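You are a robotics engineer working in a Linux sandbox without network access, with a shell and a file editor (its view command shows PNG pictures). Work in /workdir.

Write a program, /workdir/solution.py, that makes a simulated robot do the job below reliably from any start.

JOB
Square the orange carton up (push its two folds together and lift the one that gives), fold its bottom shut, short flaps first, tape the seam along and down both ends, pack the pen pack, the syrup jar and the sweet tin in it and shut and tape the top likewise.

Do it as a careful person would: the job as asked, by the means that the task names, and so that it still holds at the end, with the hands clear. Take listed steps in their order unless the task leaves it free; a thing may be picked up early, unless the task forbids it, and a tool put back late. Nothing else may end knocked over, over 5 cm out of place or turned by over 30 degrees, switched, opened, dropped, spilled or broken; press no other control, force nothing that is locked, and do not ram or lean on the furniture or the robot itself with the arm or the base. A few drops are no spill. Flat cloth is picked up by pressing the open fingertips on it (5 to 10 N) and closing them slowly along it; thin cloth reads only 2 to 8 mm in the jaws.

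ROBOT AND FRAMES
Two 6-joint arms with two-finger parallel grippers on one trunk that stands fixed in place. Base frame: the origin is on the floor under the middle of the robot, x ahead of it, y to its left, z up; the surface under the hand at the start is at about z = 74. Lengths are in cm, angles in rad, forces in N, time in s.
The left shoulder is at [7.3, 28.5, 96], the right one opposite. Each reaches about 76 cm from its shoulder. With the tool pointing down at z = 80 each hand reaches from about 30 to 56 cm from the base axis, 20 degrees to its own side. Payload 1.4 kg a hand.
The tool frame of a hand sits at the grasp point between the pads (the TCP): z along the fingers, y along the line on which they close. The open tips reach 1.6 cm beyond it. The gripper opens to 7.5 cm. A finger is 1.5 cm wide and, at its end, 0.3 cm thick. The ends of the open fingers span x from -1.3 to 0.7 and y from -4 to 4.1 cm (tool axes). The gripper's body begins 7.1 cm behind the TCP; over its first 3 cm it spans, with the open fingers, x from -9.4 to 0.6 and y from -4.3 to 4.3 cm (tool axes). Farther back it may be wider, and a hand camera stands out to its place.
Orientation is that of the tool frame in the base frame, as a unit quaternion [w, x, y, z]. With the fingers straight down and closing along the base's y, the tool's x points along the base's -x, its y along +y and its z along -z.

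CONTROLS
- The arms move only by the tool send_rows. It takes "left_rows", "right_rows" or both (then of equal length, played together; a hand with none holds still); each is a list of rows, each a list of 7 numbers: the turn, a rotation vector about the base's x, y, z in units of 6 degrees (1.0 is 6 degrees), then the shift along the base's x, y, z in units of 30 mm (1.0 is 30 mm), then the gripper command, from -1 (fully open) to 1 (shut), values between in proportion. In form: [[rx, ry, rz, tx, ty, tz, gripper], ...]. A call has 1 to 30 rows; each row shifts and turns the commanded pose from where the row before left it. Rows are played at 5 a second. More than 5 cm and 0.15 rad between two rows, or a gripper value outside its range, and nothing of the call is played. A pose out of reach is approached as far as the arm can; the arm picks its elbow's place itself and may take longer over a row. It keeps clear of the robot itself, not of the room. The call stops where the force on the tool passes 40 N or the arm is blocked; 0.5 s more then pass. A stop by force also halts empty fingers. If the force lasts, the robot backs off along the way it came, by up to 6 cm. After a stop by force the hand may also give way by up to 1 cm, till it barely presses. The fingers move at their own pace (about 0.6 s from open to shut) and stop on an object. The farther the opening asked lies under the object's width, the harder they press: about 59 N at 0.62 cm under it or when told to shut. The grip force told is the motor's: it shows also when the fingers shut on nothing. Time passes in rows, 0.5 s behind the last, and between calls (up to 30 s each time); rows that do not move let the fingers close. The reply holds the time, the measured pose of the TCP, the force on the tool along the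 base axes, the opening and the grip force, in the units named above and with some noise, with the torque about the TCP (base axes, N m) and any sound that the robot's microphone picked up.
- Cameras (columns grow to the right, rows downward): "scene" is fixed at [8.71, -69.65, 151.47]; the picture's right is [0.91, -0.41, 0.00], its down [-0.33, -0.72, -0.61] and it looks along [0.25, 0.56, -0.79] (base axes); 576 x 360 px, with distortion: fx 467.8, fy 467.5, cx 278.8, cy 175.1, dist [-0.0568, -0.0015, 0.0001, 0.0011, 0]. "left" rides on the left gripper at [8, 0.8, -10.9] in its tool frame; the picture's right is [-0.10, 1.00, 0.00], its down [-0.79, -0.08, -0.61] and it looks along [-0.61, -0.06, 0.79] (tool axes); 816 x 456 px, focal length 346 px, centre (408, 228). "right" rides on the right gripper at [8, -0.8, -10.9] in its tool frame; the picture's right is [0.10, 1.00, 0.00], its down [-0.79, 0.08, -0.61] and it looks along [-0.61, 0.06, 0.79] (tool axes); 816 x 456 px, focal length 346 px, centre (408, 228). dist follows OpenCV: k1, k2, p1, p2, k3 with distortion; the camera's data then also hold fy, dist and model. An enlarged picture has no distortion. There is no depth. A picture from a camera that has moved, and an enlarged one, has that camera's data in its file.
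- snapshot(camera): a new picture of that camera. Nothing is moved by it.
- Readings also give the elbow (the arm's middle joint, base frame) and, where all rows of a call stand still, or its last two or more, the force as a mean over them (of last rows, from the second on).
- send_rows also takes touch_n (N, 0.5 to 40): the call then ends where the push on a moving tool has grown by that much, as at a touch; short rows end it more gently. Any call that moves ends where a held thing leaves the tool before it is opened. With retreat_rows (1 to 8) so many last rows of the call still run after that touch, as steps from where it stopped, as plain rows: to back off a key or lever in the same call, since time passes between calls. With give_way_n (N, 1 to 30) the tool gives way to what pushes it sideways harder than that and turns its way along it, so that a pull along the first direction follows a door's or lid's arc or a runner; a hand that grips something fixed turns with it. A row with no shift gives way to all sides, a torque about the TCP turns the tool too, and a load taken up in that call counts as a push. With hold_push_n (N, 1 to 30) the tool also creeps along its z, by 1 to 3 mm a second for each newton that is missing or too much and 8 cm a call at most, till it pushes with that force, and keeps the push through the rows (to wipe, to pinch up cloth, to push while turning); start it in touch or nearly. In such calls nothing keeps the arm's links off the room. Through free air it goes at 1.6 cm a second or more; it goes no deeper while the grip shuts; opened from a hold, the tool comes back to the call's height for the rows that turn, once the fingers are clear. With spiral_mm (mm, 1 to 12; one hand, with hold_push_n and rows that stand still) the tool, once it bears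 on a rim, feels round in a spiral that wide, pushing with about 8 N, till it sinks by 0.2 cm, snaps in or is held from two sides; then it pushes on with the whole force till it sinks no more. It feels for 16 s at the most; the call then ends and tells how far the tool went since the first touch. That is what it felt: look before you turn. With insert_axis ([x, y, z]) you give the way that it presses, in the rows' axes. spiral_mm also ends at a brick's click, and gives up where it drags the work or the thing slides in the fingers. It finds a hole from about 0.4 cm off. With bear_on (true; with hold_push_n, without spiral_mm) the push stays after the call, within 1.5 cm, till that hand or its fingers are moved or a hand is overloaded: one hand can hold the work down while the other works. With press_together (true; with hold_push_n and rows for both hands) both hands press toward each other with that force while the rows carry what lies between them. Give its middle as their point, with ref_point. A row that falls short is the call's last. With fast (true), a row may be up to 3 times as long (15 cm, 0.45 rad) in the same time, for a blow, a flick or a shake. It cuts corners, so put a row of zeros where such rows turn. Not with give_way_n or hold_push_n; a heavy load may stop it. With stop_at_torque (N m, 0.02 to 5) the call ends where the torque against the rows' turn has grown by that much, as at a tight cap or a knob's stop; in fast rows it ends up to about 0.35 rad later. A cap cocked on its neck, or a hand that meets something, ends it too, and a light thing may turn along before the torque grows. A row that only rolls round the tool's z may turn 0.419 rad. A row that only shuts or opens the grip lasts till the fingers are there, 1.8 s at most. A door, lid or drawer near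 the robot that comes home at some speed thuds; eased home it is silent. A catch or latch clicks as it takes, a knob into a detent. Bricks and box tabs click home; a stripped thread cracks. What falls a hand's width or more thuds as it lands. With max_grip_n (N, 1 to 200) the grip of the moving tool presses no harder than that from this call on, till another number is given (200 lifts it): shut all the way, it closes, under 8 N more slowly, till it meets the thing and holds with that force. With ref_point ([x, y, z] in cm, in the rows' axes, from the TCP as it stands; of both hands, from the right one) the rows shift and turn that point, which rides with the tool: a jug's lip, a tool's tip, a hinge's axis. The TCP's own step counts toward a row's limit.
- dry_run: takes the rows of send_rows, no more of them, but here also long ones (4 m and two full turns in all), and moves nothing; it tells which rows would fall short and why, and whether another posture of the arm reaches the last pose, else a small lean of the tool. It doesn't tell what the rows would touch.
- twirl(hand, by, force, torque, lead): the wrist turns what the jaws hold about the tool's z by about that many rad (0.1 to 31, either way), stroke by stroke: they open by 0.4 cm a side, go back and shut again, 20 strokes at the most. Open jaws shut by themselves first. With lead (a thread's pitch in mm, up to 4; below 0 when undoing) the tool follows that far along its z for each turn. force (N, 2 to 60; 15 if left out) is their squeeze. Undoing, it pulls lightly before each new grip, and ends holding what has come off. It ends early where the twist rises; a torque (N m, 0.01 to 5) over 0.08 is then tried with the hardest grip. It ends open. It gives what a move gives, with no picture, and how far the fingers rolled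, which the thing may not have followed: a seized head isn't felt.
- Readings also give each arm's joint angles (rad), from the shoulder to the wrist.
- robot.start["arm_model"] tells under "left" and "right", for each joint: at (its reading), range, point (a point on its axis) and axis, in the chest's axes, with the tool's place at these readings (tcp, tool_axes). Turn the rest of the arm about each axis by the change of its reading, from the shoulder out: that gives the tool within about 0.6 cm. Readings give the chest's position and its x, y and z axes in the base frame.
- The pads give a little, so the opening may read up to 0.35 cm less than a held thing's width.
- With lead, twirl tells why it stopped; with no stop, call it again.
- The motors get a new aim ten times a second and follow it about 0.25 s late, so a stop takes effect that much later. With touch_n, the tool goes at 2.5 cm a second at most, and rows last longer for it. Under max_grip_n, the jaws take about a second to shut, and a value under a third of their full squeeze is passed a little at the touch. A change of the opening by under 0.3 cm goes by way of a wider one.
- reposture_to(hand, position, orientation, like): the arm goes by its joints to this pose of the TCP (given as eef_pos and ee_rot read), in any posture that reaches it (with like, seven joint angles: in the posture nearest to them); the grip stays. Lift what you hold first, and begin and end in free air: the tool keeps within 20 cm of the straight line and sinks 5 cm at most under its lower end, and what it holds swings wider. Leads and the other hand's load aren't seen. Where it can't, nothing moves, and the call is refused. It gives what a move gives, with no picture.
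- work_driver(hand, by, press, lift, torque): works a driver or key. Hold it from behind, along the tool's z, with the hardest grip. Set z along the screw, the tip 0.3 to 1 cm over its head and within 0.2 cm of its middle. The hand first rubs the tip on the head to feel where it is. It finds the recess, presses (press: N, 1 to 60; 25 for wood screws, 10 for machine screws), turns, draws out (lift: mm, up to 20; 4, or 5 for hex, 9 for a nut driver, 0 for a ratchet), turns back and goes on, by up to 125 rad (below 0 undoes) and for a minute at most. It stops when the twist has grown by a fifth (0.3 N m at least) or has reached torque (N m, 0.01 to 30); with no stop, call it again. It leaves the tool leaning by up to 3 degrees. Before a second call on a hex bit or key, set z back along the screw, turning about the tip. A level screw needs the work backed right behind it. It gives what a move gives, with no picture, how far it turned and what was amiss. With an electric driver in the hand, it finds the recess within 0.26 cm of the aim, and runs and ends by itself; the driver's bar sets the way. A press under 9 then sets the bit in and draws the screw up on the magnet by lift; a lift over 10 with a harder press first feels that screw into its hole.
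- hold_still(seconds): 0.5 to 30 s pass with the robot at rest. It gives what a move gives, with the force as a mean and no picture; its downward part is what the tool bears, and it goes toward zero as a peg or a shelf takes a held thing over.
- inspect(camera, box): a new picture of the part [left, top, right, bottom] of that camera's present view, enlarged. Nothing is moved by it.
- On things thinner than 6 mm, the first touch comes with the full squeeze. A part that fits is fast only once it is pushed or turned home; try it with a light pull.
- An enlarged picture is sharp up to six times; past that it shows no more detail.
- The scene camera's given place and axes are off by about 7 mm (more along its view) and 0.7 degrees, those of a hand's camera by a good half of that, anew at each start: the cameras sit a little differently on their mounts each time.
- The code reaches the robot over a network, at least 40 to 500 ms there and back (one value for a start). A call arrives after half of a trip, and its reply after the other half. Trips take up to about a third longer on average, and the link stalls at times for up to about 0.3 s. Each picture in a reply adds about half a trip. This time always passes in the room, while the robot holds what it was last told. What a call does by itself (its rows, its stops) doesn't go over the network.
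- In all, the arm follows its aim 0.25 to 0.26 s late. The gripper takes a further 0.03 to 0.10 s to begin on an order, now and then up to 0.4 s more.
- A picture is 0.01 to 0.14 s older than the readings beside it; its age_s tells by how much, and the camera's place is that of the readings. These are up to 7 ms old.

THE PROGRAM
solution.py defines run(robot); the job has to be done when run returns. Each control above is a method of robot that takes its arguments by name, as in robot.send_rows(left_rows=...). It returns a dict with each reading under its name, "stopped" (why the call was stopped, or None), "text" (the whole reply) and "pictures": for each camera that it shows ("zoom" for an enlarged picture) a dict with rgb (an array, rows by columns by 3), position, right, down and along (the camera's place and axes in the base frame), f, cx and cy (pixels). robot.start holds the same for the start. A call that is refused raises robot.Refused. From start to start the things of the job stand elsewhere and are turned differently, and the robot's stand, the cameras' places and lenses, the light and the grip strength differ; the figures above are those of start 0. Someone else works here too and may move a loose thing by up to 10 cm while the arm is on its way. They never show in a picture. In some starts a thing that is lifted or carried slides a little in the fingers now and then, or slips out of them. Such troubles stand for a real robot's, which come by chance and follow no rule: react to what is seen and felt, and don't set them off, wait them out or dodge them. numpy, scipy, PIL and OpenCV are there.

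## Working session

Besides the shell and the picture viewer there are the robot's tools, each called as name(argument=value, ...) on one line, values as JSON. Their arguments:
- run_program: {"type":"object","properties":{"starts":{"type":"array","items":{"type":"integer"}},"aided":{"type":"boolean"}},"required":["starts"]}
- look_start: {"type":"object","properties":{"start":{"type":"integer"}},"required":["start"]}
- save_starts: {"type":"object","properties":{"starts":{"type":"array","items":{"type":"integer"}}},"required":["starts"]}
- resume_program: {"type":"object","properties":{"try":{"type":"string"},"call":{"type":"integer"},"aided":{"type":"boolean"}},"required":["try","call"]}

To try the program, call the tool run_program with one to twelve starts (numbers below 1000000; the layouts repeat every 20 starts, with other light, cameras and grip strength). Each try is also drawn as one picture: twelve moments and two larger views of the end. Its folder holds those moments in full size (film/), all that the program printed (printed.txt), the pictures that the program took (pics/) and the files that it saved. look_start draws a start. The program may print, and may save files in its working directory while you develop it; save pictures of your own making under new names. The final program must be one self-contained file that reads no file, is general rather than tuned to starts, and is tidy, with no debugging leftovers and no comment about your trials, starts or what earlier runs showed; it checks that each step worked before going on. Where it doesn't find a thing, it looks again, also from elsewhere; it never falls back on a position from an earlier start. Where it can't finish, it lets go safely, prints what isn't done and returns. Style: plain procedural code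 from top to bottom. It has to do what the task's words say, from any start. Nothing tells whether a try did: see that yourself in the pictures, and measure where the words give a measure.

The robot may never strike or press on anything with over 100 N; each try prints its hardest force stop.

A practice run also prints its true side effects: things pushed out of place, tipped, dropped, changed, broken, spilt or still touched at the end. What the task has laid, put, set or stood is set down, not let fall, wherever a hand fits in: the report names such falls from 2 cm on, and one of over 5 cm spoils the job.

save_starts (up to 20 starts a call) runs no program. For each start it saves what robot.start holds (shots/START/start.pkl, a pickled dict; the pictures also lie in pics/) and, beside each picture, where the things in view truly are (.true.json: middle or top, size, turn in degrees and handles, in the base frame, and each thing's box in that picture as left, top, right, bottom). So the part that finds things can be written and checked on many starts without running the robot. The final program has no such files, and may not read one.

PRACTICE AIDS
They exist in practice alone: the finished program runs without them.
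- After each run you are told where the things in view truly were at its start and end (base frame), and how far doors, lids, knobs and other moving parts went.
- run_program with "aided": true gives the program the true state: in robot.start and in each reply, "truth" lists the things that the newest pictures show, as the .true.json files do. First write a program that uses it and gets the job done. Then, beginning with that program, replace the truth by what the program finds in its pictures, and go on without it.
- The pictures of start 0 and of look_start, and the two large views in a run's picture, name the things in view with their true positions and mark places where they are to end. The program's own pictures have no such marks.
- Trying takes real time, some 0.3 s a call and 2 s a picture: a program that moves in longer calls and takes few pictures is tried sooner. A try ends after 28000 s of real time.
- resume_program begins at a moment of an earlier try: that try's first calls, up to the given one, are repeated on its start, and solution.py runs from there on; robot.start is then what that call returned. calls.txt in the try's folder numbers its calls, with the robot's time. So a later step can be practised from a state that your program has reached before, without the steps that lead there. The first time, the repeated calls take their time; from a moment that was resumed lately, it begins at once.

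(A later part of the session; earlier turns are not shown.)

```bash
    move({**stop(0, 1), **poke(1.5, TABLE + 1)}, {**stop(2), **poke(1.5, TABLE - 0.7)}, pace=1)
    table = fingertip("left")[2]
    height = table + 0.3
    for out in (1.3, 1.0, 0.6, 0):
        move(poke(out, height), pace=1)
        height += 0.8 * (table + 0.15 - fingertip("left")[2])
    move(*[{**stop(force), **poke(-0.7, height, force)} for force in (0, 2, 4, 6)], pace=0.5)
    if (fingertip("left") - fingertip("right")) @ across < 35.5:
        raise Trouble("a fingertip rode over the carton's fold")
    hinge = (fingertip("left") - carton["centre"]) @ across - 21

    def fold(angle, force, slide=0, radius=21):
        point = spot(0, slide + hinge + radius * cos(angle), TABLE + 0.6 + radius * sin(angle))
        return pushing("left", point, tool(-90 + angle / 8, 40 + angle / 20, 0), unit(spot(0, slide - 19, TABLE) - point) * force)

    move(*[{**stop(force), **fold(angle, force)} for angle, force in ((10, 7), (10, 11), (10, 15), (10, 18), (10, 18), (20, 15), (30, 10))], pace=0.6)
    if np.linalg.norm(fingertip("left") - fingertip("right")) < 33.5:
        raise Trouble("the fold slipped off the fingertips")
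    move(*[{**stop(force), **fold(angle, force)} for angle, force in ((45, 8), (60, 6), (75, 4))], {**stop(2, 2.2), **fold(75, 3)}, pace=0.8)
    move({**stop(3, 2.2, 14, 50), **fold(75, 3, 14)}, {**stop(3, 2.2, 13.6, 55), **fold(90, 4, 14)}, {**stop(2, 2.2, 13, 55), **fold(110, 4, 14)}, pace=1)
    move(stop(0, 5, 6, 50), stop(0, 12, 0, 45))
    move(*[fold(angle, 3, 14) for angle in (122, 135, 139, 139, 125, 110, 95)], fold(80, 0, 14), fold(70, 0, 14, 24), pace=1)
    carton.update(posture="tube", centre=spot(0, hinge + 7, 0))


def clamp(middle, seam, roll, spread, force):
    """A step that presses the long walls between two fingertips of the right hand and the shut left hand as a pivot."""
    along, across = heading(seam), heading(seam + 90)
    right = turn(across, roll) @ turn(along, 58) @ down(seam + 90)
    point = middle - across * (7.9 + spread)
    return {"right": loaded("right", (point - right @ vec(-0.5, 0, TIP), right), (across * force, point)),
            **pushing("left", middle + across * (7.9 + spread), slant(seam - 65, 48, seam), across * -force)}


def carry(posture):
    """Lifts the carton between both hands and stands it at the work place, with a quarter turn if its posture is to change."""
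    half = {"tube": 10.85, "inverted": 13.1, "on end": 10.85, "upright": 9.5}
    turning = posture != carton["posture"]
    before = 9.5 if posture == "on end" else half[carton["posture"]]
    start, seam = carton["centre"], carton["seam"]

    def hold(share, rise, spread=0, force=6):
        angle = 90 * share * turning
        middle = start + (WORK_PLACE - start) * share + Z * (TABLE + rise + before * cos(angle) + half[posture] * sin(angle))
        return clamp(middle, seam + (WORK_SEAM - seam) * share, angle - 32 * turning, spread, force)

    travel(hold(0, 0, 4, 0), gaps={"left": 0, "right": 6})
    move(hold(0, 0, 0, 0), hold(0, 0), pace=1)
    if abs((fingertip("left") - fingertip("right")) @ heading(seam + 90) - 16) > 1.3:
        raise Trouble("the hands did not close on the carton")
    move(*[hold(share, 1.5) for share in np.linspace(0, 1, 11)])
    move(hold(1, -0.4), hold(1, -0.4, 0, 0), hold(1, 0, 4, 0), pace=0.8)
    carton.update(posture=posture, centre=WORK_PLACE, seam=WORK_SEAM)
    if turning:
        carton.update(dict.fromkeys(WALLS, 0))


def in_place():
    return np.linalg.norm(carton["centre"] - WORK_PLACE) < 2 and abs(carton["seam"] - WORK_SEAM) < 7


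# ---------------------------------------------------------------- folding the flaps

# For each wall: the wall opposite, the hand that works on it, and that hand's attitude as tool() takes it.
FOLDING = {"far": ("near", "right", (70, 42, 80)), "near": ("far", "left", (-30, 38, -65)),
           "left": ("right", "left", (-55, 48, 10)), "right": ("left", "right", (90, 42, 0))}


def on_flap(wall, angle, radius, force=0):
    """A step that puts the shut fingers on the outside of a flap that is folded in by an angle."""
    way, distance, drop = WALLS[wall]
    _, hand, attitude = FOLDING[wall]
    out = heading(carton["seam"] + way)
    point = spot(0, 0, RIM[carton["posture"]] + drop + radius * cos(angle)) + out * (distance - radius * sin(angle))
    return pushing(hand, point, tool(*attitude), (out * cos(angle) + Z * sin(angle)) * -force)


def on_wall(wall, away, force=0):
    """A step that puts the shut fingers against a wall, just under its flap."""
    way, distance, drop = WALLS[wall]
    _, hand, attitude = FOLDING[wall]
    out = heading(carton["seam"] + way)
    return pushing(hand, spot(0, 0, RIM[carton["posture"]] + drop - 1.5) + out * (distance + 0.4 + away), tool(*attitude), out * -force)


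def fold_flap(wall):
    """Folds a flap flat, from where it springs half way back, while the other hand keeps the carton from sliding."""
    opposite = FOLDING[wall][0]
    force = 4 if wall in ("far", "near") else 6
    travel({**on_wall(opposite, 3.5), **on_flap(wall, -30, 7.5)}, gaps={"left": 0, "right": 0})
    move({**on_wall(opposite, 0), **on_flap(wall, -5, 6.2)},
         *[{**on_wall(opposite, 0, force * cos(angle)), **on_flap(wall, angle, 6, force)} for angle in (3, 25, 45, 70, 90)], pace=1)
    move({**on_wall(opposite, 3.5), **on_flap(wall, 60, 6)}, on_flap(wall, 30, 6.5), on_flap(wall, -15, 8.5))


def crease(wall):
    """Pinches a short flap against the inside of its wall, so that it springs back no farther than flat."""
    hand = FOLDING[wall][1]
    end, side = (1 if wall == "far" else -1), SIDE[hand]
    along, across = heading(carton["seam"]), heading(carton["seam"] + 90)
    hinge = spot(10.6 * end, 2 * side, RIM[carton["posture"]] - 0.35)

    def inner_finger(inward, rise, force=0, gap=OPEN):
        axes = turn(across, -10 if wall == "far" else 3) @ tool(-90 * side, 22 + 1.6 * max(rise - 1, 0), -90 * side)
        point = hinge - along * end * inward + Z * rise
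        return {hand: loaded(hand, tip_at(point + axes[:, 1] * side * end * gap / 2, axes), (Z * -force, point))}

    travel(inner_finger(3.5, 9.5), gaps={hand: OPEN})
    move(*[inner_finger(*at) for at in ((3.5, 5.5), (3.8, 3.3, 1), (4.7, 1.8, 4), (5, 0, 5), (4.7, -2, 5), (4.2, -3.5, 5))], pace=1)
    gaps = list(np.linspace(OPEN, 1, 12)) + [1, 1]
    try:
        move(*[inner_finger(min(gap - 0.3, 4.2), -3.5, 3, gap) for gap in gaps], gaps={hand: gaps}, max_grip_n=25)
    except Trouble as trouble:
        if "left the tool" not in str(trouble):
            raise
        move(*[inner_finger(0.7, -3.5, 3, 1)] * 5, gaps={hand: 1})
    gaps = np.linspace(1, OPEN, 7)
    move(*[inner_finger(min(gap - 0.3, 5), -3.3, 1, gap) for gap in gaps], gaps={hand: gaps}, max_grip_n=200)
    move(inner_finger(6, 0), inner_finger(6, 3), inner_finger(4, 9.5))


# ---------------------------------------------------------------- taping

# Where the gun is laid so that the right hand can grip it either way round.
GUN_STAND = (vec(35, -50, 0), 50)
GUN_GRIP = turn(Y, -15) @ down(180)


def taping_grip(place, yaw):
    return place + Z * GUN_LEVEL, turn(Z, yaw) @ GUN_GRIP


def roller(along, rise, tilt, push=0, press=0):
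    """A step that holds the gun's roller over the seam, its handle tilted towards the robot; it pushes along the seam and presses down."""
    axes = turn(Z, carton["seam"]) @ turn(Y, -tilt) @ np.column_stack([-Z, X, -Y])
    point = spot(along, 0, RIM[carton["posture"]] + 0.45 + rise)
    grip = point - axes @ state["roller"]
    force = heading(carton["seam"]) * push - Z * press
    return {"right": loaded("right", (grip, axes @ GUN_GRIP), (Z * GUN_WEIGHT, grip + axes @ GUN_MASS), (force, point))}


def roller_now():
    """Where the readings put the roller: along the seam, across it and over the carton's top."""
    position, axes = measured("right")
    return (position + axes @ GUN_GRIP.T @ state["roller"] - spot(0, 0, RIM[carton["posture"]] + 0.45)) @ turn(Z, carton["seam"])


def hold_long_flaps():
    top = RIM[carton["posture"]]
    profile = ((7, 0, 7.5), (5, 0, 7.5), (4, 2, 7.5), (3.5, 5, 6.8), (3, 8, 6.2), (2, 10, 5.5), (1, 12, 5), (0.3, 14, 5), (0.3, 18, 5))
    travel({"left": tip_at(spot(-5, 0, top + 9.5), tool(0, 36, 0))}, gaps={"left": OPEN})
    move(*[pushing("left", spot(-5, 0, top + rise), tool(0, 30, 0), Z * -force) for rise, force, _ in profile],
         gaps={"left": [gap for _, _, gap in profile]})
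    if abs(fingertip("left")[2] - top - 0.4) > 1.2:
        raise Trouble("the long flaps do not lie flat")


def tape():
    """Holds the long flaps shut and rolls one strip up the far wall, along the seam and down the near wall."""
    top = RIM[carton["posture"]] + 0.45
    pose = take("right", GUN, taping_grip)
    state["roller"] = GUN_ROLLER.copy()
    hold_long_flaps()
    move(carrying("right", GUN, pose), carrying("right", GUN, shifted(pose, Z * 10)))
    travel(roller(15, 5, 8))
    state["heard"] = ""
    move(roller(14, 0, 8), roller(14, -5.5, 8), roller(11.85, -5.5, 8), roller(11.85, -5.5, 8, -6.5), pace=1)
    print("far wall", roller_now())
    move(roller(11.85, -0.9, 8, -6.5), pace=0.6)
    move(roller(11.85, -0.7, 8, -1), roller(11.85, 2.7, 8), roller(9, 2.7, 8), roller(9, 1.2, 8), roller(9, 1.2, 8, 0, 7), pace=1)
    print("top", roller_now(), state["heard"])
    move(roller(6, 1.2, 8, -0.5, 7), pace=0.6)
    move(*[{"left": tip_at(spot(along, across, top + rise), tool(0, 30, 0))} for along, across, rise in ((-5, 0, 0), (-5.5, 1, 2), (-7, 8, 2.5))])
    move(*[pushing("left", spot(1, across, top + rise), tool(-60, 50, 15), Z * -force) for across, rise, force in ((8, 3, 0), (5.7, 1.5, 0), (5.7, 0, 0), (5.7, 0, 18))],
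         gaps={"left": 0})
    move(roller(0, 1.2, 10, -0.5, 7), roller(-9.3, 1.2, 20, -0.5, 7), pace=0.8)
    print("top end", roller_now(), state["heard"])
    move(roller(-9.3, 1.2, 20, 0, 3), roller(-9.3, 1.2, 48, 0, 2), roller(-10, 2.2, 48), roller(-12.8, 2, 48), roller(-13, -1.5, 48), pace=1.5)
    move(roller(-11.85, -1.5, 48, 2), roller(-11.85, -1.5, 48, 6), pace=1)
    print("near", roller_now(), state["heard"])
    move(roller(-11.85, -6.3, 48, 6), pace=0.6)
    print("near end", roller_now(), state["heard"])
    move(roller(-11.85, -6.3, 48), roller(-14.5, -6, 35), roller(-17, -5, 15), roller(-17, 8, 12))
    print("off", state["heard"])
    move({"left": tip_at(spot(1, 5.7, top), tool(-60, 50, 15))}, {"left": tip_at(spot(1, 11, top + 4), tool(-60, 50, 15))})
    rest("left")
    lower("right", GUN, taping_grip(*GUN_STAND))
    things[GUN] = GUN_STAND
    carton.update(left=90, right=90)


# ---------------------------------------------------------------- packing

def pack(name):
    lean, along, across = PACKING[name]
    pose = take("left", name, lambda place, yaw: grip_pose(name, place, best_grip("left", name, place, yaw, lean)[1], lean))
    move({"left": shifted(pose, Z * 7)})

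    def inside(rise, more_lean=0, forward=0, side=1):
        return {"left": shifted(grip_pose(name, spot(along + forward, across * side, 0), carton["seam"], lean + more_lean, 4 * np.sign(across) * side), Z * (0.7 + rise))}

    way_in = [inside(22, max(28 - lean, 0), 6 - along, 0), inside(14, max(15 - lean, 0), max(4 - along, 1), 0), inside(8, 0, 1, 0), inside(5, 0, 0, 0.6), inside(3.5)]
    travel(way_in[0])
    for step in way_in[1:]:
        move(step, pace=1.2)
        call("snapshot", camera="scene")
    move(inside(-0.5), pace=0.8)
    call("snapshot", camera="left")
    let_go("left", GOODS[name][1] + 1)
    move(*way_in[::-1], pace=1.5)
    del things[name]


E
cat > dev/harness.py <<'E'

# ================================================================ development harness
import base64, pickle, builtins, traceback
np.set_printoptions(precision=1, suppress=True, linewidth=200)
DEV = {'n': 0, 'truth': {}, 'seen': set(), 'log': [], 'looks': [], 'marks': {}}
def print(*a):
    open('log.txt', 'a').write('%d ' % DEV['n'] + ' '.join(str(np.round(x, 2)) if isinstance(x, float) else str(x) for x in a) + '\n')
def _note(r):
    if r.get('truth'):
        DEV['seen'] = set()
        for t in r['truth']:
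            n = t['name'].replace('orange carton ', '').replace('red ', ''); DEV['truth'][n] = t; DEV['seen'].add(n)
_call = call
def call(control, **a):
    DEV['n'] += 1
    r = _call(control, **a); _note(r)
    DEV['log'].append({'n': DEV['n'], 'control': control, 'by': [f.name for f in traceback.extract_stack()[-7:-1]], **{k: v for k, v in r.items() if k not in ('pictures', 'text')}})
    odd = {k: v for k, v in r.items() if v and not k.startswith(('left_', 'right_', 'time', 'chest', 'text', 'pictures', 'truth', 'stops so', 'left joints', 'right joints')) and not (k == 'heard' and set(v.split(', ')) <= {'rip'})}
    if odd: print('  !', DEV['log'][-1]['by'][-4:], str(odd)[:230])
    return r
def truth_carton():
    T = DEV['truth']; p = carton['posture']; a = vec(*T['orange carton']['centre']); yaw = T['orange carton']['yaw']; out = {}
    P = lambda n: vec(*T[n]['centre'])
    if p == 'flat':
        return {'centre': (a + heading(yaw) * 7.5) * (1, 1, 0), 'seam': wrap(yaw + 90)}
    c = (a + P('back wall')) / 2 if {'orange carton', 'back wall'} <= DEV['fresh'] else (P('left wall') + P('right wall')) / 2
    if p in ('tube', 'on end'):
        seam = wrap(yaw + 90, 180)
        if p == 'on end': c = c - heading(seam) * 3.5
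    else:
        seam = wrap(yaw, 180); k = ' bottom flap' if p == 'inverted' else ' top flap'
        out = {w: T[n + k]['now'] for w, n in zip(('left', 'right', 'far', 'near'), ('front', 'back') + (('left', 'right') if p == 'inverted' else ('right', 'left')))}
    return {'centre': c * (1, 1, 0), 'seam': seam, 'shear': T['back wall']['now'] - 90, **out}
def show(c): return ' '.join(f"{k}={v[:2] if k == 'centre' else v if isinstance(v, str) else round(float(v))}" for k, v in c.items())
def mark(name):
    DEV['marks'][name] = pickle.dumps({'state': {k: v for k, v in state.items() if k not in ('robot', 'reply')}, 'carton': carton, 'things': things, 'n': DEV['n'], 'truth': DEV['truth'],
        'reply': {k: v for k, v in state['reply'].items() if k.startswith(('left_', 'right_'))}})
    print('==', name, '%ds' % state['reply'].get('time_s', 0))
def run(robot):
    try:
        if RESUME:
            d = pickle.loads(base64.b64decode(RESUME)); state.update(d['state'], robot=robot, reply=d['reply']); carton.update(d['carton']); things.update(d['things']); DEV.update(n=d['n'], truth=d['truth'])
        else:
            _note(robot.start); begin(robot)
        experiment()
    except Exception as e:
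        print('EXC', repr(e), [f'{f.name}:{f.lineno}' for f in traceback.extract_tb(e.__traceback__)][1:])
    finally:
        pickle.dump({k: DEV[k] for k in ('log', 'looks', 'marks')}, open('log.pkl', 'wb'))
E
cat > dev/truth.py <<'E'
def begin(robot):
    state.update(robot=robot, reply=robot.start, heard="", adrift=set(), load={hand: np.zeros((0, 4)) for hand in HANDS})
    state["pose"] = {hand: measured(hand) for hand in HANDS}
    state["gap"] = dict.fromkeys(HANDS, OPEN)
    state["scene"] = {key: value for key, value in robot.start["pictures"]["scene"].items() if key != "rgb"}
    state["rest"] = {hand: rest_pose(hand, vec(*state["scene"]["position"])) for hand in HANDS}
def _thing(name):
    t = DEV['truth'][name]; c = vec(*t['centre'][:2], 0)
    things[name] = (c + turn(Z, t['yaw']) @ vec(-5.5, -2, 0), t['yaw']) if name == GUN else (c, t['yaw'] if name == 'pen pack' else 0)
def _keep(kind, pic, **kw):
    DEV['looks'].append(dict(kind=kind, n=DEV['n'], pic={**pic, 'rgb': cv2.imencode('.png', pic['rgb'])[1]}, carton=dict(carton), things=dict(things), truth=dict(DEV['truth']), seen=set(DEV['seen']), pose={h: measured(h) for h in HANDS}, gap={h: opening(h) for h in HANDS}, **kw))
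def look_closely(hand, name):
    _keep('close', call('snapshot', camera=hand)['pictures'][hand], hand=hand, name=name)
    if name in DEV['seen']: _thing(name)
    return name in DEV['seen']
def find(*names):
    rest(); _keep('scene', call('snapshot', camera='scene')['pictures']['scene']); seen = set(DEV['seen'])
    for hand, y in (('left', 14), ('right', -55)):
        if any(n not in seen and (n == GUN) == (hand == 'right') for n in names):
            travel({hand: (vec(40, y, 104), slant(0, 35, 0))}, gaps={hand: OPEN}); _keep('survey', call('snapshot', camera=hand)['pictures'][hand], hand=hand); seen |= DEV['seen']
    for n in names:
        if n not in seen: raise Trouble('not found ' + n)
        _thing(n)
def zoom(p, size):
    c = state['scene']; q = np.array([c['right'], c['down'], c['along']]) @ (p - c['position']); u, v = q[:2] / q[2] * c['f'] + [c['cx'], c['cy']]; w = min(180, size * c['f'] / q[2] / 2)
    u = np.clip(u, w * 1.6, 576 - w * 1.6); v = np.clip(v, w, 360 - w)
    return call('inspect', camera='scene', box=[int(u - w * 1.6), int(v - w), int(u + w * 1.6), int(v + w)])['pictures']['zoom']
def locate_carton():
    rest(); _keep('carton', zoom(carton.get('centre', vec(40, -20, 0)) + Z * 85, 50)); DEV['fresh'] = DEV['seen']
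    carton.update(truth_carton()); print(show(carton), 'tilt', DEV['truth']['orange carton']['tilt'])
E
cat > mk <<'E'
#!/usr/bin/env python3
# mk [rundir mark]: experiment() from stdin -> solution.py
import sys,glob,pickle,base64,ast,os
res=''
if len(sys.argv)>2:
    m=pickle.load(open(glob.glob('/workdir/runs/%s*/log.pkl'%sys.argv[1])[0],'rb'))['marks'][sys.argv[2]]
    res=base64.b64encode(m).decode();print('resume at call',pickle.loads(m)['n'])
fs=sorted(glob.glob('/workdir/src/*.py'))+['/workdir/dev/harness.py']+(['/workdir/dev/truth.py'] if os.environ.get('TRUTH','1')=='1' else [])
s=''.join(open(f).read() for f in fs)+'\nRESUME=%r\n'%res+sys.stdin.read()
ast.parse(s);open('/workdir/solution.py','w').write(s)
E
cat > lg <<'E'
#!/bin/bash
cd /workdir; n=${1:-$(ls runs | sort -n | tail -1 | cut -d_ -f1)}
for d in runs/${n}*; do echo "#### $d"; cat $d/log.txt; tail -n 4 $d/printed.txt; done; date
E
./mk <<'E'
def experiment(): pass
E
cat > dev/mock.py <<'E'
import sys,time,os;sys.path.insert(0,'/workdir');os.chdir('/tmp')
import solution as S
from solution import *
import builtins;print=builtins.print;S.print=lambda*a:None
M={}
def play(paths,**o):
    for i in range(max(map(len,paths.values()))):
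        for h,p in paths.items(): state['pose'][h],state['gap'][h]=p[i]
        B={h:arm_balls(h,joints_for(h,state['pose'][h])) for h in HANDS}
        for h in paths:
            c=clearances(B[h],B[HANDS[h=='left']]);tr='travel' in [f.name for f in traceback.extract_stack()]
            v=np.r_[leeway(h,state['pose'][h])*10,c[0]+4,c[1],(state['pose'][h][0]+state['pose'][h][1]@vec(-4.6,0,-17.4))[0],c[3],c[4] if tr else 99,c[5]+1]
            M[h]=np.minimum(M.get(h,99),v)
        M['rows']=M.get('rows',0)+1
S.play=play;S.measured=lambda h:state['pose'][h];S.call=lambda*a,**k:None;S.look_closely=lambda*a:True
class Soft(Exception):
    pass
state.update(heard='',adrift=set(),load={h:np.zeros((0,4)) for h in HANDS},gap=dict.fromkeys(HANDS,OPEN))
state['rest']={h:rest_pose(h,vec(8,-70,151)) for h in HANDS};state['pose']=dict(state['rest'])
def t(name,f,*a):
    M.clear();t0=time.time()
    try: f(*a);rest()
    except Trouble as e: print('  TROUBLE',e,[f'{f.name}:{f.lineno}' for f in traceback.extract_tb(e.__traceback__)][1:]);state['pose']=dict(state['rest'])
    print('%-12s'%name,'%.1fs'%(time.time()-t0),M.get('rows'),*[f'{h[0]}{M[h]}' for h in HANDS if h in M])
if __name__=='__main__':
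    print('leeway*10 table plate wristx leaflet carton(travel) other')
    for x in(33,39):
        carton.update(posture='flat',centre=vec(x,-10,0),seam=0)
        S.fingertip=lambda h:vec(x,-10.5+18.5*SIDE[h],74.3);t('square',square_up)
        S.fingertip=lambda h:heading(carton['seam']+90)*8*SIDE[h];t('upend',carry,'inverted')
    for p in('inverted','upright'):
        S.fingertip=lambda h:heading(carton['seam']+90)*8*SIDE[h]
        if p=='upright':
            t('turn',carry,'on end');t('turn',carry,'upright')
            things.update({'pen pack':(vec(42,20,0),0),'syrup jar':(vec(30,20,0),0),'sweet tin':(vec(55,18,0),0)})
            for n in PACKING: S.opening=lambda h:GOODS[n][1];print(parking_merit(n,*things[n]));t(n,pack,n)
        t('carry',carry,p)
        for w in WALLS: t('fold '+w,fold_flap,w)
        for w in('far','near'): t('crease '+w,crease,w)
        S.opening=lambda h:2.2;things[GUN]=(vec(40,-60,0),0);t('gun',shift,'right',GUN,GUN_STAND)
        S.fingertip=lambda h:Z*RIM[p];t('tape',tape)
E
python3 dev/mock.py
```

```text
leeway*10 table plate wristx leaflet carton(travel) other
square       0.2s 204 l[ 3.4 -1.   5.1 15.2 13.5  3.1 14.5] r[ 3.4 -1.2  5.3  6.7 12.6  2.7 16.7]
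upend        0.2s 141 l[ 3.4 10.5  4.3 15.2 11.9  2.6 12.3] r[ 2.4  8.2  5.8  6.7 15.8  3.1 12.3]
square       0.2s 208 l[ 3.4 -1.  11.  15.2  8.8  3.1 14.4] r[ 3.4 -1.7  9.1  6.7  7.3  2.7 16.5]
upend        0.2s 138 l[ 3.4 10.5 10.3 15.2 11.9  2.6 12. ] r[ 2.6  8.2 10.2  6.7 15.8  3.1 12. ]
carry        0.4s 111 l[ 3.4 12.4 13.6 15.2 11.9  3.6 11.3] r[ 3.4  9.9  7.5  6.7 18.7  4.1 11.3]
fold far     0.2s 116 l[ 3.4 16.6  6.4 15.2 29.1  3.   7.6] r[ 3.4 15.7 11.5  6.7 15.9  1.4  7.6]
fold near    0.2s 126 l[ 3.4 16.1 12.9 15.2 25.8  2.   7.5] r[ 3.4 15.7 11.5  6.7 11.1 -3.4  7.5]
fold left    0.3s 101 l[ 3.4 15.5 13.6 15.2 17.7  3.2  9. ] r[ 3.4 16.2  8.6  6.7 22.8  3.4  9. ]
fold right   0.2s 109 l[ 3.4 16.8 13.6 15.2 15.7  3.3  9.7] r[ 3.4 15.1  5.1  6.7 21.8  3.2  9.7]
crease far   0.2s 93 r[ 3.4 12.8 11.5  6.7 11.5  1.4 30.6]
crease near  0.1s 81 l[ 0.  13.4 11.  15.2 23.6  1.5 23.2]
gun          0.1s 92 r[ 3.4 -3.6  8.2  6.7 -2.5 23.  32.9]
  TROUBLE the right hand cannot reach that far ['tape:753', 'lower:447', 'travel:333', 'move:284']
tape         0.4s 268 l[ 3.4 10.8  5.7 15.2 13.2  1.8  4.4] r[ 3.6 -1.2  6.7  4.   3.3  3.6  4. ]
turn         1.8s 156 l[ 3.4  9.2 13.6 15.2 10.   3.6 10.2] r[  1.3 -10.9  -4.2   6.7   5.9   1.2  10.2]
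turn         1.3s 165 l[ 3.4  8.8 13.6 15.2  9.9  3.6 10.3] r[ 1.4 -9.5 -4.9  6.7  6.1  1.2 10.3]
1
pen pack     0.1s 104 l[ 2.7 -2.1 13.6 15.2  8.3 -0.2 22.6]
1
sweet tin    0.1s 108 l[ 3.4 -1.8 13.6 15.2  1.2  1.6 22.9]
0.834849548192869
syrup jar    0.1s 102 l[ 1.  -0.6  6.  15.2  9.5  0.4 23.1]
carry        1.5s 144 l[ 3.4  8.8 13.6 15.2  9.9  3.6 10.5] r[  3.4 -12.5  -4.2   6.7   9.3   1.2  10.5]
fold far     0.6s 102 l[ 3.4  9.4  3.6 15.2 24.9  3.1  7.4] r[ 2.3 -8.7 -4.5  6.7  3.1 -1.4  7.4]
fold near    0.2s 130 l[ 3.4  9.   7.1 15.2 22.   2.   7.6] r[ 3.4 -9.5 -4.3  6.7 -1.7 -3.4  7.6]
fold left    1.6s 116 l[ 3.4  8.4 13.6 15.2 13.8  3.2  7. ] r[ 3.4  1.5 -4.7  6.7 15.6 -0.7  7. ]
fold right   1.0s 114 l[ 3.4  9.6 13.6 15.2 11.8  3.3  7.4] r[ 1.   0.3 -4.4  6.7 13.7 -2.3  7.4]
crease far   0.4s 96 r[ 3.4 -6.7 -4.4  6.7  2.1 -2.3 31.1]
crease near  0.1s 79 l[ 2.8  6.3 10.6 15.2 19.7  1.5 24.4]
gun          0.1s 92 r[ 3.4 -5.5 -4.6  6.7 -2.5 23.1 32.9]
  TROUBLE the right hand cannot reach that far ['tape:753', 'lower:447', 'travel:333', 'move:284']
tape         0.4s 270 l[ 3.4  3.9  2.7 15.2 10.   1.8  3.9] r[ 3.6 -1.2 -0.4  4.   2.   3.9  3.8]
```

```bash
cd /workdir && ls && ls dev src && cat src/1_arm.py
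```

```text
dev
lg
mk
pics
runs
sheet
shots
solution.py
src
start0
v
dev:
camerr.py
fitbody.py
fitcol.py
geo.py
harness.py
kin.py
kin0.py
mock.py
reach1.py
reach2.py
reach3.py
s1.py
s2.py
s3.py
s4.py
s5.py
s6.py
s7.py
s8.py
sum.py
t.py
top.py
truth.py
xlib.py

src:
1_arm.py
3_job.py
"""Erects a flat carton, tapes its bottom, packs three goods and tapes its top.

Lengths are in cm and forces in N; angles are in degrees, joint angles in rad. A pose is a pair (position, axes) of a TCP.
The arms are soft, so a push is made by commanding a pose as far beyond the contact as the joints will give.
"""
import itertools
import re

import cv2
import numpy as np
from scipy.spatial.transform import Rotation

X, Y, Z = np.eye(3)
TABLE = 74.0
HANDS = ("left", "right")
SIDE = {"left": 1, "right": -1}

LOW = np.array([-2.58, -1.536, 0.035, -1.536, 0.035, -2.059])
HIGH = np.array([2.58, 2.059, 3.054, 1.536, 3.107, 2.059])
STIFFNESS = np.array([8000, 8000, 8000, 1000, 1000, 1000])
UPPER_ARM, FOREARM, CRANK = 26.4, np.hypot(24.5, 6.0), np.arctan2(6.0, 24.5)
WRIST_TO_TCP = np.array([4.4, 0, 16.63])
TIP, OPEN = 1.6, 7.5

# Both hands and the tape gun reach every side of a carton that stands here with its seam at this heading.
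WORK_PLACE, WORK_SEAM = np.array([40.0, 1.0, 0.0]), -26.0
# Half length, half width and height of the room that the carton takes in each posture.
BULK = {"flat": (13, 18, 1.3), "tube": (13, 9, 21.5), "inverted": (11, 8, 26.2), "on end": (10, 8, 21.5), "upright": (11, 8, 19)}
# Height of the hinges of the upper long flaps.
RIM = {"inverted": 92.65, "upright": 85.45}
# Each wall's heading from the seam, its distance from the middle and the height of its flap's hinge over the rim.
WALLS = {"far": (0, 10.6, -0.35), "near": (180, 10.6, -0.35), "left": (90, 7.8, 0), "right": (-90, 7.8, 0)}
# Length, width and height.
GOODS = {"pen pack": (13.0, 4.5, 2.2), "syrup jar": (4.8, 4.8, 3.8), "sweet tin": (5.2, 5.2, 2.8)}
# The gun's frame lies where its handle is gripped: x towards the nose, z up when it lies on the table.
GUN, GUN_LEVEL, GUN_WEIGHT = "tape gun", 76.9, 4.3
GUN_ROLL, GUN_ROLLER, GUN_MASS = np.array([9.1, 2.85, 0]), np.array([19.9, -3.0, 0]), np.array([8.0, 1.7, 0])

state = {}
carton = {}
things = {}


class Trouble(Exception):
    """A step did not work."""


# ---------------------------------------------------------------- geometry

def vec(*values):
    return np.array(values, float)


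def unit(v):
    return v / np.linalg.norm(v)


def sin(degrees):
    return np.sin(np.radians(degrees))


def cos(degrees):
    return np.cos(np.radians(degrees))


def heading(degrees):
    return vec(cos(degrees), sin(degrees), 0)


def bearing(v):
    return np.degrees(np.arctan2(v[1], v[0]))


def wrap(degrees, period=360):
    return (degrees + period / 2) % period - period / 2


def spin(axis, angle):
    """The turn by an angle in rad about a unit axis."""
    x, y, z = axis
    cross = np.array([[0, -z, y], [z, 0, -x], [-y, x, 0]])
    return np.eye(3) + np.sin(angle) * cross + (1 - np.cos(angle)) * cross @ cross


def turn(axis, degrees):
    return spin(axis, np.radians(degrees))


def rotvec(axes):
    return Rotation.from_matrix(axes).as_rotvec()


def rotmat(v):
    return Rotation.from_rotvec(v).as_matrix()


def down(yaw):
    """Tool axes with the fingers down and the camera on the side away from the heading yaw."""
    return turn(Z, yaw) @ np.diag([-1.0, 1.0, -1.0])


def slant(way, lean, yaw):
    """The axes down(yaw), leant so that the fingers point towards the heading way."""
    return turn(heading(way + 90), -lean) @ down(yaw)


def tip_at(point, axes):
    return point - axes[:, 2] * TIP, axes


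def shifted(pose, shift):
    return pose[0] + shift, pose[1]


# ---------------------------------------------------------------- the arms

def shoulder(hand):
    return vec(6, 30 * SIDE[hand], 96)


def chain(hand, q):
    """The elbow, the end of the forearm and the pose at these joint angles."""
    swivel = spin(Z, q[0])
    elbow = shoulder(hand) + swivel @ (2 * X + spin(Y, q[1])[:, 2] * UPPER_ARM)
    forearm = elbow + swivel @ spin(Y, q[1] + q[2] - CRANK)[:, 2] * FOREARM
    wrist = swivel @ spin(Y, q[1] + q[2] + q[3])
    axes = wrist @ spin(X, q[4] - np.pi / 2) @ spin(Z, q[5])
    return elbow, forearm, (forearm + wrist[:, 2] * 7.4 + axes @ WRIST_TO_TCP, axes)


def pose_of(hand, q):
    return chain(hand, q)[2]


def joints_for(hand, pose):
    wrist = pose[0] - pose[1] @ WRIST_TO_TCP - shoulder(hand)
    swivel = np.arctan2(wrist[1], wrist[0])
    axes = spin(Z, -swivel) @ pose[1]
    pitch = (np.arctan2(axes[0, 2], axes[2, 2]) + 1) % (2 * np.pi) - 1
    out, up = np.hypot(*wrist[:2]) - 2 - 7.4 * np.sin(pitch), wrist[2] - 7.4 * np.cos(pitch)
    stretch = (out ** 2 + up ** 2 - UPPER_ARM ** 2 - FOREARM ** 2) / (2 * UPPER_ARM * FOREARM)
    bend = np.arccos(np.clip(stretch, -1, 1))
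    lift = np.arctan2(out, up) - np.arctan2(FOREARM * np.sin(bend), UPPER_ARM + FOREARM * np.cos(bend))
    return vec(swivel, lift, bend + CRANK - np.sqrt(2 * max(stretch - 1, 0)), pitch - lift - bend - CRANK,
               np.arccos(np.clip(axes[1, 2], -1, 1)), np.arctan2(axes[1, 0], axes[1, 1]))


def leeway(hand, pose):
    """How far (rad) the arm is from a joint's end or from full stretch; below 0 the pose is out of reach."""
    q = joints_for(hand, pose)
    return min((q - LOW).min(), (HIGH - q).min(), q[2] - CRANK - 0.15)


def loaded(hand, pose, *loads):
    """The pose to command so that the soft arm stands at pose while it exerts these (force, point) loads."""
    q = joints_for(hand, pose)
    position, axes = pose_of(hand, q)
    torque = np.zeros(6)
    for joint, nudge in enumerate(np.eye(6) * 1e-4):
        moved, turned = pose_of(hand, q + nudge)
        for force, point in loads:
            torque[joint] += force @ (moved - position + (turned - axes) @ axes.T @ (point - pose[0])) * 1e4
    moved, turned = pose_of(hand, np.clip(q + torque / STIFFNESS, LOW, HIGH))
    return pose[0] + moved - position, turned @ axes.T @ pose[1]


def pushing(hand, point, axes, force):
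    """A step that holds the fingertips at a point while they push with a force."""
    return {hand: loaded(hand, tip_at(point, axes), (force, point))}


def hand_balls(pose, gap):
    """Balls (x, y, z, radius) that cover the fingers, the gripper, its camera and the wrist."""
    balls = [(8, 0, -10.9, 2.2), (4, 0, -12, 1.2), (-4.4, 0, -11, 4), (-4.4, 0, -17, 5)]
    for side in (-1, 1):
        balls += [(0, side * (gap / 2 + 0.2), 1, 0.6), (-0.5, side * (gap / 2 + 0.5), -1.5, 1.1), (-1.5, side * (gap / 2 + 0.8), -4.5, 2),
                  (-0.7, side * 3, -8.4, 1.8), (-8.1, side * 3, -8.4, 1.8)]
    return placed(np.array(balls), pose)


def placed(balls, pose):
    return np.c_[pose[0] + balls[:, :3] @ pose[1].T, balls[:, 3]]


def arm_balls(hand, q):
    elbow, forearm, pose = chain(hand, q)
    links = [(*(elbow + (forearm - elbow) * k / 3), 5.5) for k in range(4)]
    return np.vstack([hand_balls(pose, state["gap"][hand]), placed(state["load"][hand], pose), links])


def ball_gap(a, b):
    return (np.linalg.norm(a[:, None, :3] - b[None, :, :3], axis=2) - a[:, None, 3] - b[None, :, 3]).min(initial=99)


def box_gap(balls, centre, half, axes=np.eye(3)):
    beyond = np.abs((balls[:, :3] - centre) @ axes) - half
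    return (np.linalg.norm(np.maximum(beyond, 0), axis=1) + np.minimum(beyond.max(axis=1), 0) - balls[:, 3]).min()


def clearances(balls, others):
    """How far the balls are from what lies on the table, the robot's plate and mast, the back of the table, the carton and other balls."""
    length, width, height = BULK[carton.get("posture", "flat")]
    return vec((balls[:, 2] - balls[:, 3]).min() - TABLE - 4,
               box_gap(balls, vec(0, 0, 90), vec(15, 45, 2)),
               box_gap(balls, vec(-10, 0, 120), vec(8, 10, 40)),
               box_gap(balls, vec(66, -25, 86), vec(2, 38, 17), turn(Y, 36)),
               box_gap(balls, carton.get("centre", WORK_PLACE) + Z * TABLE, vec(length, width, height), turn(Z, carton.get("seam", 0))),
               ball_gap(balls, others) - 1)


# ---------------------------------------------------------------- moving

def call(control, **arguments):
    try:
        reply = getattr(state["robot"], control)(**arguments)
    except state["robot"].Refused as refusal:
        raise Trouble(f"{control} was refused: {refusal}")
    if "left_eef_pos" in reply:
        state["reply"] = reply
    state["heard"] += str(reply.get("heard", ""))
    return reply


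def measured(hand):
    w, x, y, z = state["reply"][hand + "_ee_rot"]
    return vec(*state["reply"][hand + "_eef_pos"]), Rotation.from_quat([x, y, z, w]).as_matrix()


def fingertip(hand):
    position, axes = measured(hand)
    return position + axes[:, 2] * TIP


def opening(hand):
    return state["reply"][hand + "_finger_gap"]


def between(a, b, share):
    return a[0] + (b[0] - a[0]) * share, rotmat(rotvec(b[1] @ a[1].T) * share) @ a[1]


def apart(a, b):
    """The distance and the angle (rad) between two poses."""
    return vec(np.linalg.norm(b[0] - a[0]), np.linalg.norm(rotvec(b[1] @ a[1].T)))


def play(paths, **options):
    """Sends one call of rows, each a (pose, gap), and keeps track of the commanded poses."""
    rows, before = {}, dict(state["pose"])
    for hand, path in paths.items():
        poses = [before[hand]] + [pose for pose, _ in path]
        rows[hand + "_rows"] = [np.r_[rotvec(b[1] @ a[1].T) / np.radians(6), (b[0] - a[0]) / 3, 1 - 2 * gap / OPEN].tolist()
                                for a, (b, gap) in zip(poses, path)]
    reply = call("send_rows", **rows, **options)
    for hand, path in paths.items():
        state["pose"][hand], state["gap"][hand] = path[-1]
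    short = [text for key, text in reply.items() if "out of reach" in key]
    if reply["stopped"] or short:
        for hand in paths:
            state["pose"][hand] = measured(hand)
            state["adrift"].add(hand)
        if not reply["stopped"]:
            row = int(re.search(r"\d+", short[0]).group())
            for hand, path in paths.items():
                state["pose"][hand] = between(path[row - 2][0] if row > 1 else before[hand], path[row - 1][0], 0.5)
        raise Trouble(reply["stopped"] or short[0])


def move(*steps, gaps=None, pace=2.0, **options):
    """Moves along straight lines through steps, each a dict of poses by hand, at pace cm a row.

    gaps gives by hand the opening of the fingers, or a list of openings, one for each step.
    """
    last = dict(state["pose"])
    paths = {hand: [] for hand in HANDS if any(hand in step for step in steps)}
    openings = {hand: np.broadcast_to((gaps or {}).get(hand, state["gap"][hand]), len(steps)) for hand in paths}
    for k, step in enumerate(steps):
        count = int(max((apart(last[hand], pose) / (pace, min(0.05 * pace, 0.14))).max() for hand, pose in step.items())) + 1
        for hand, path in paths.items():
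            path += [(between(last[hand], step.get(hand, last[hand]), (i + 1) / count), openings[hand][k]) for i in range(count)]
        last.update(step)
    for hand, path in paths.items():
        if min(leeway(hand, pose) for pose, _ in path) < min(leeway(hand, state["pose"][hand]), 0) - 0.03:
            raise Trouble(f"the {hand} hand cannot reach that far")
    for first in range(0, max(len(path) for path in paths.values()), 30):
        play({hand: path[first:first + 30] for hand, path in paths.items()}, **options)


def set_fingers(hand, gap, **options):
    play({hand: [(state["pose"][hand], gap)] * 2}, **options)


def joint_path(*corners):
    path = []
    for a, b in zip(corners, corners[1:]):
        path += list(np.linspace(a, b, int(np.abs(b - a).max() / 0.09) + 2)[1:])
    return path


def plan(hand, start, goal):
    """A path of joint angles that keeps clear of things: straight if it can be, else by way of the best of many detours."""
    other = HANDS[hand == "left"]
    others = np.vstack([arm_balls(other, joints_for(other, state["pose"][other])), [(*shoulder(h), 3) for h in HANDS]])
    ends = [clearances(arm_balls(hand, q), others) for q in (start, goal)]

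    def intrusion(path):
        total = 0
        for q in path:
            wanted = np.minimum(4, np.minimum(ends[0] + 6 * np.abs(q - start).max(), ends[1] + 6 * np.abs(q - goal).max()))
            total += (np.maximum(wanted - clearances(arm_balls(hand, q), others), 0) ** 2).sum()
        return total

    random = np.random.default_rng(0)
    via, best = (start + goal) / 2, joint_path(start, goal)
    least = intrusion(best)
    for _ in range(150):
        if least < 1:
            break
        trial = np.clip(via + random.normal(size=6) * random.uniform(0.05, 0.45), LOW + vec(0.1, 0.3, 0.5, 0.1, 0.1, 0.1), HIGH - 0.1)
        path = joint_path(start, trial, goal)
        depth = intrusion(path)
        if depth + 0.2 * len(path) < least + 0.2 * len(best):
            via, best, least = trial, path, depth
    return best


def travel(step, gaps=None):
    """Takes each hand in turn through free air to its pose."""
    for hand, pose in step.items():
        if leeway(hand, pose) < -0.02:
            raise Trouble(f"the {hand} hand cannot reach that far")
        path = plan(hand, joints_for(hand, state["pose"][hand]), joints_for(hand, pose))
        move(*[{hand: pose_of(hand, q)} for q in path], gaps=gaps, pace=4.8)


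def rest_pose(hand, eye):
    """A pose away from the table in which the arm leaves the work in sight of the scene camera."""
    corners = [WORK_PLACE + vec(x, y, z) for x in (-13, 13) for y in (-18, 12) for z in (TABLE, TABLE + 24)]
    sight = np.array([(*(corner + (eye - corner) * share), 0) for corner in corners for share in np.linspace(0, 1, 30)])

    def merit(q):
        balls = np.vstack([arm_balls(hand, q), [(*(shoulder(hand) + chain(hand, q)[0]) / 2, 5)]])
        return min(ball_gap(balls, sight), 4) - abs(q[0])

    choices = [vec(SIDE[hand] * swivel, *fold, np.pi / 2, 0) for swivel in (0, 0.3, 0.6, 0.9, 1.2, 1.5)
               for fold in ((-0.8, 2.1, 1.2), (-0.2, 1.8, 1.2), (0.5, 1.2, 1.0))]
    return pose_of(hand, max(choices, key=merit))


def rest(*hands):
    """Takes the hands away from the work; after a stop, this also puts the commanded pose right."""
    for hand in hands or HANDS:
        position, axes = state["rest"][hand]
        if apart(state["pose"][hand], (position, axes))[0] > 0.1:
            travel({hand: (position, axes)})
        if hand in state["adrift"]:
            call("reposture_to", hand=hand, position=position.tolist(), orientation=np.roll(Rotation.from_matrix(axes).as_quat(), 1).tolist())
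            state["adrift"].remove(hand)
```

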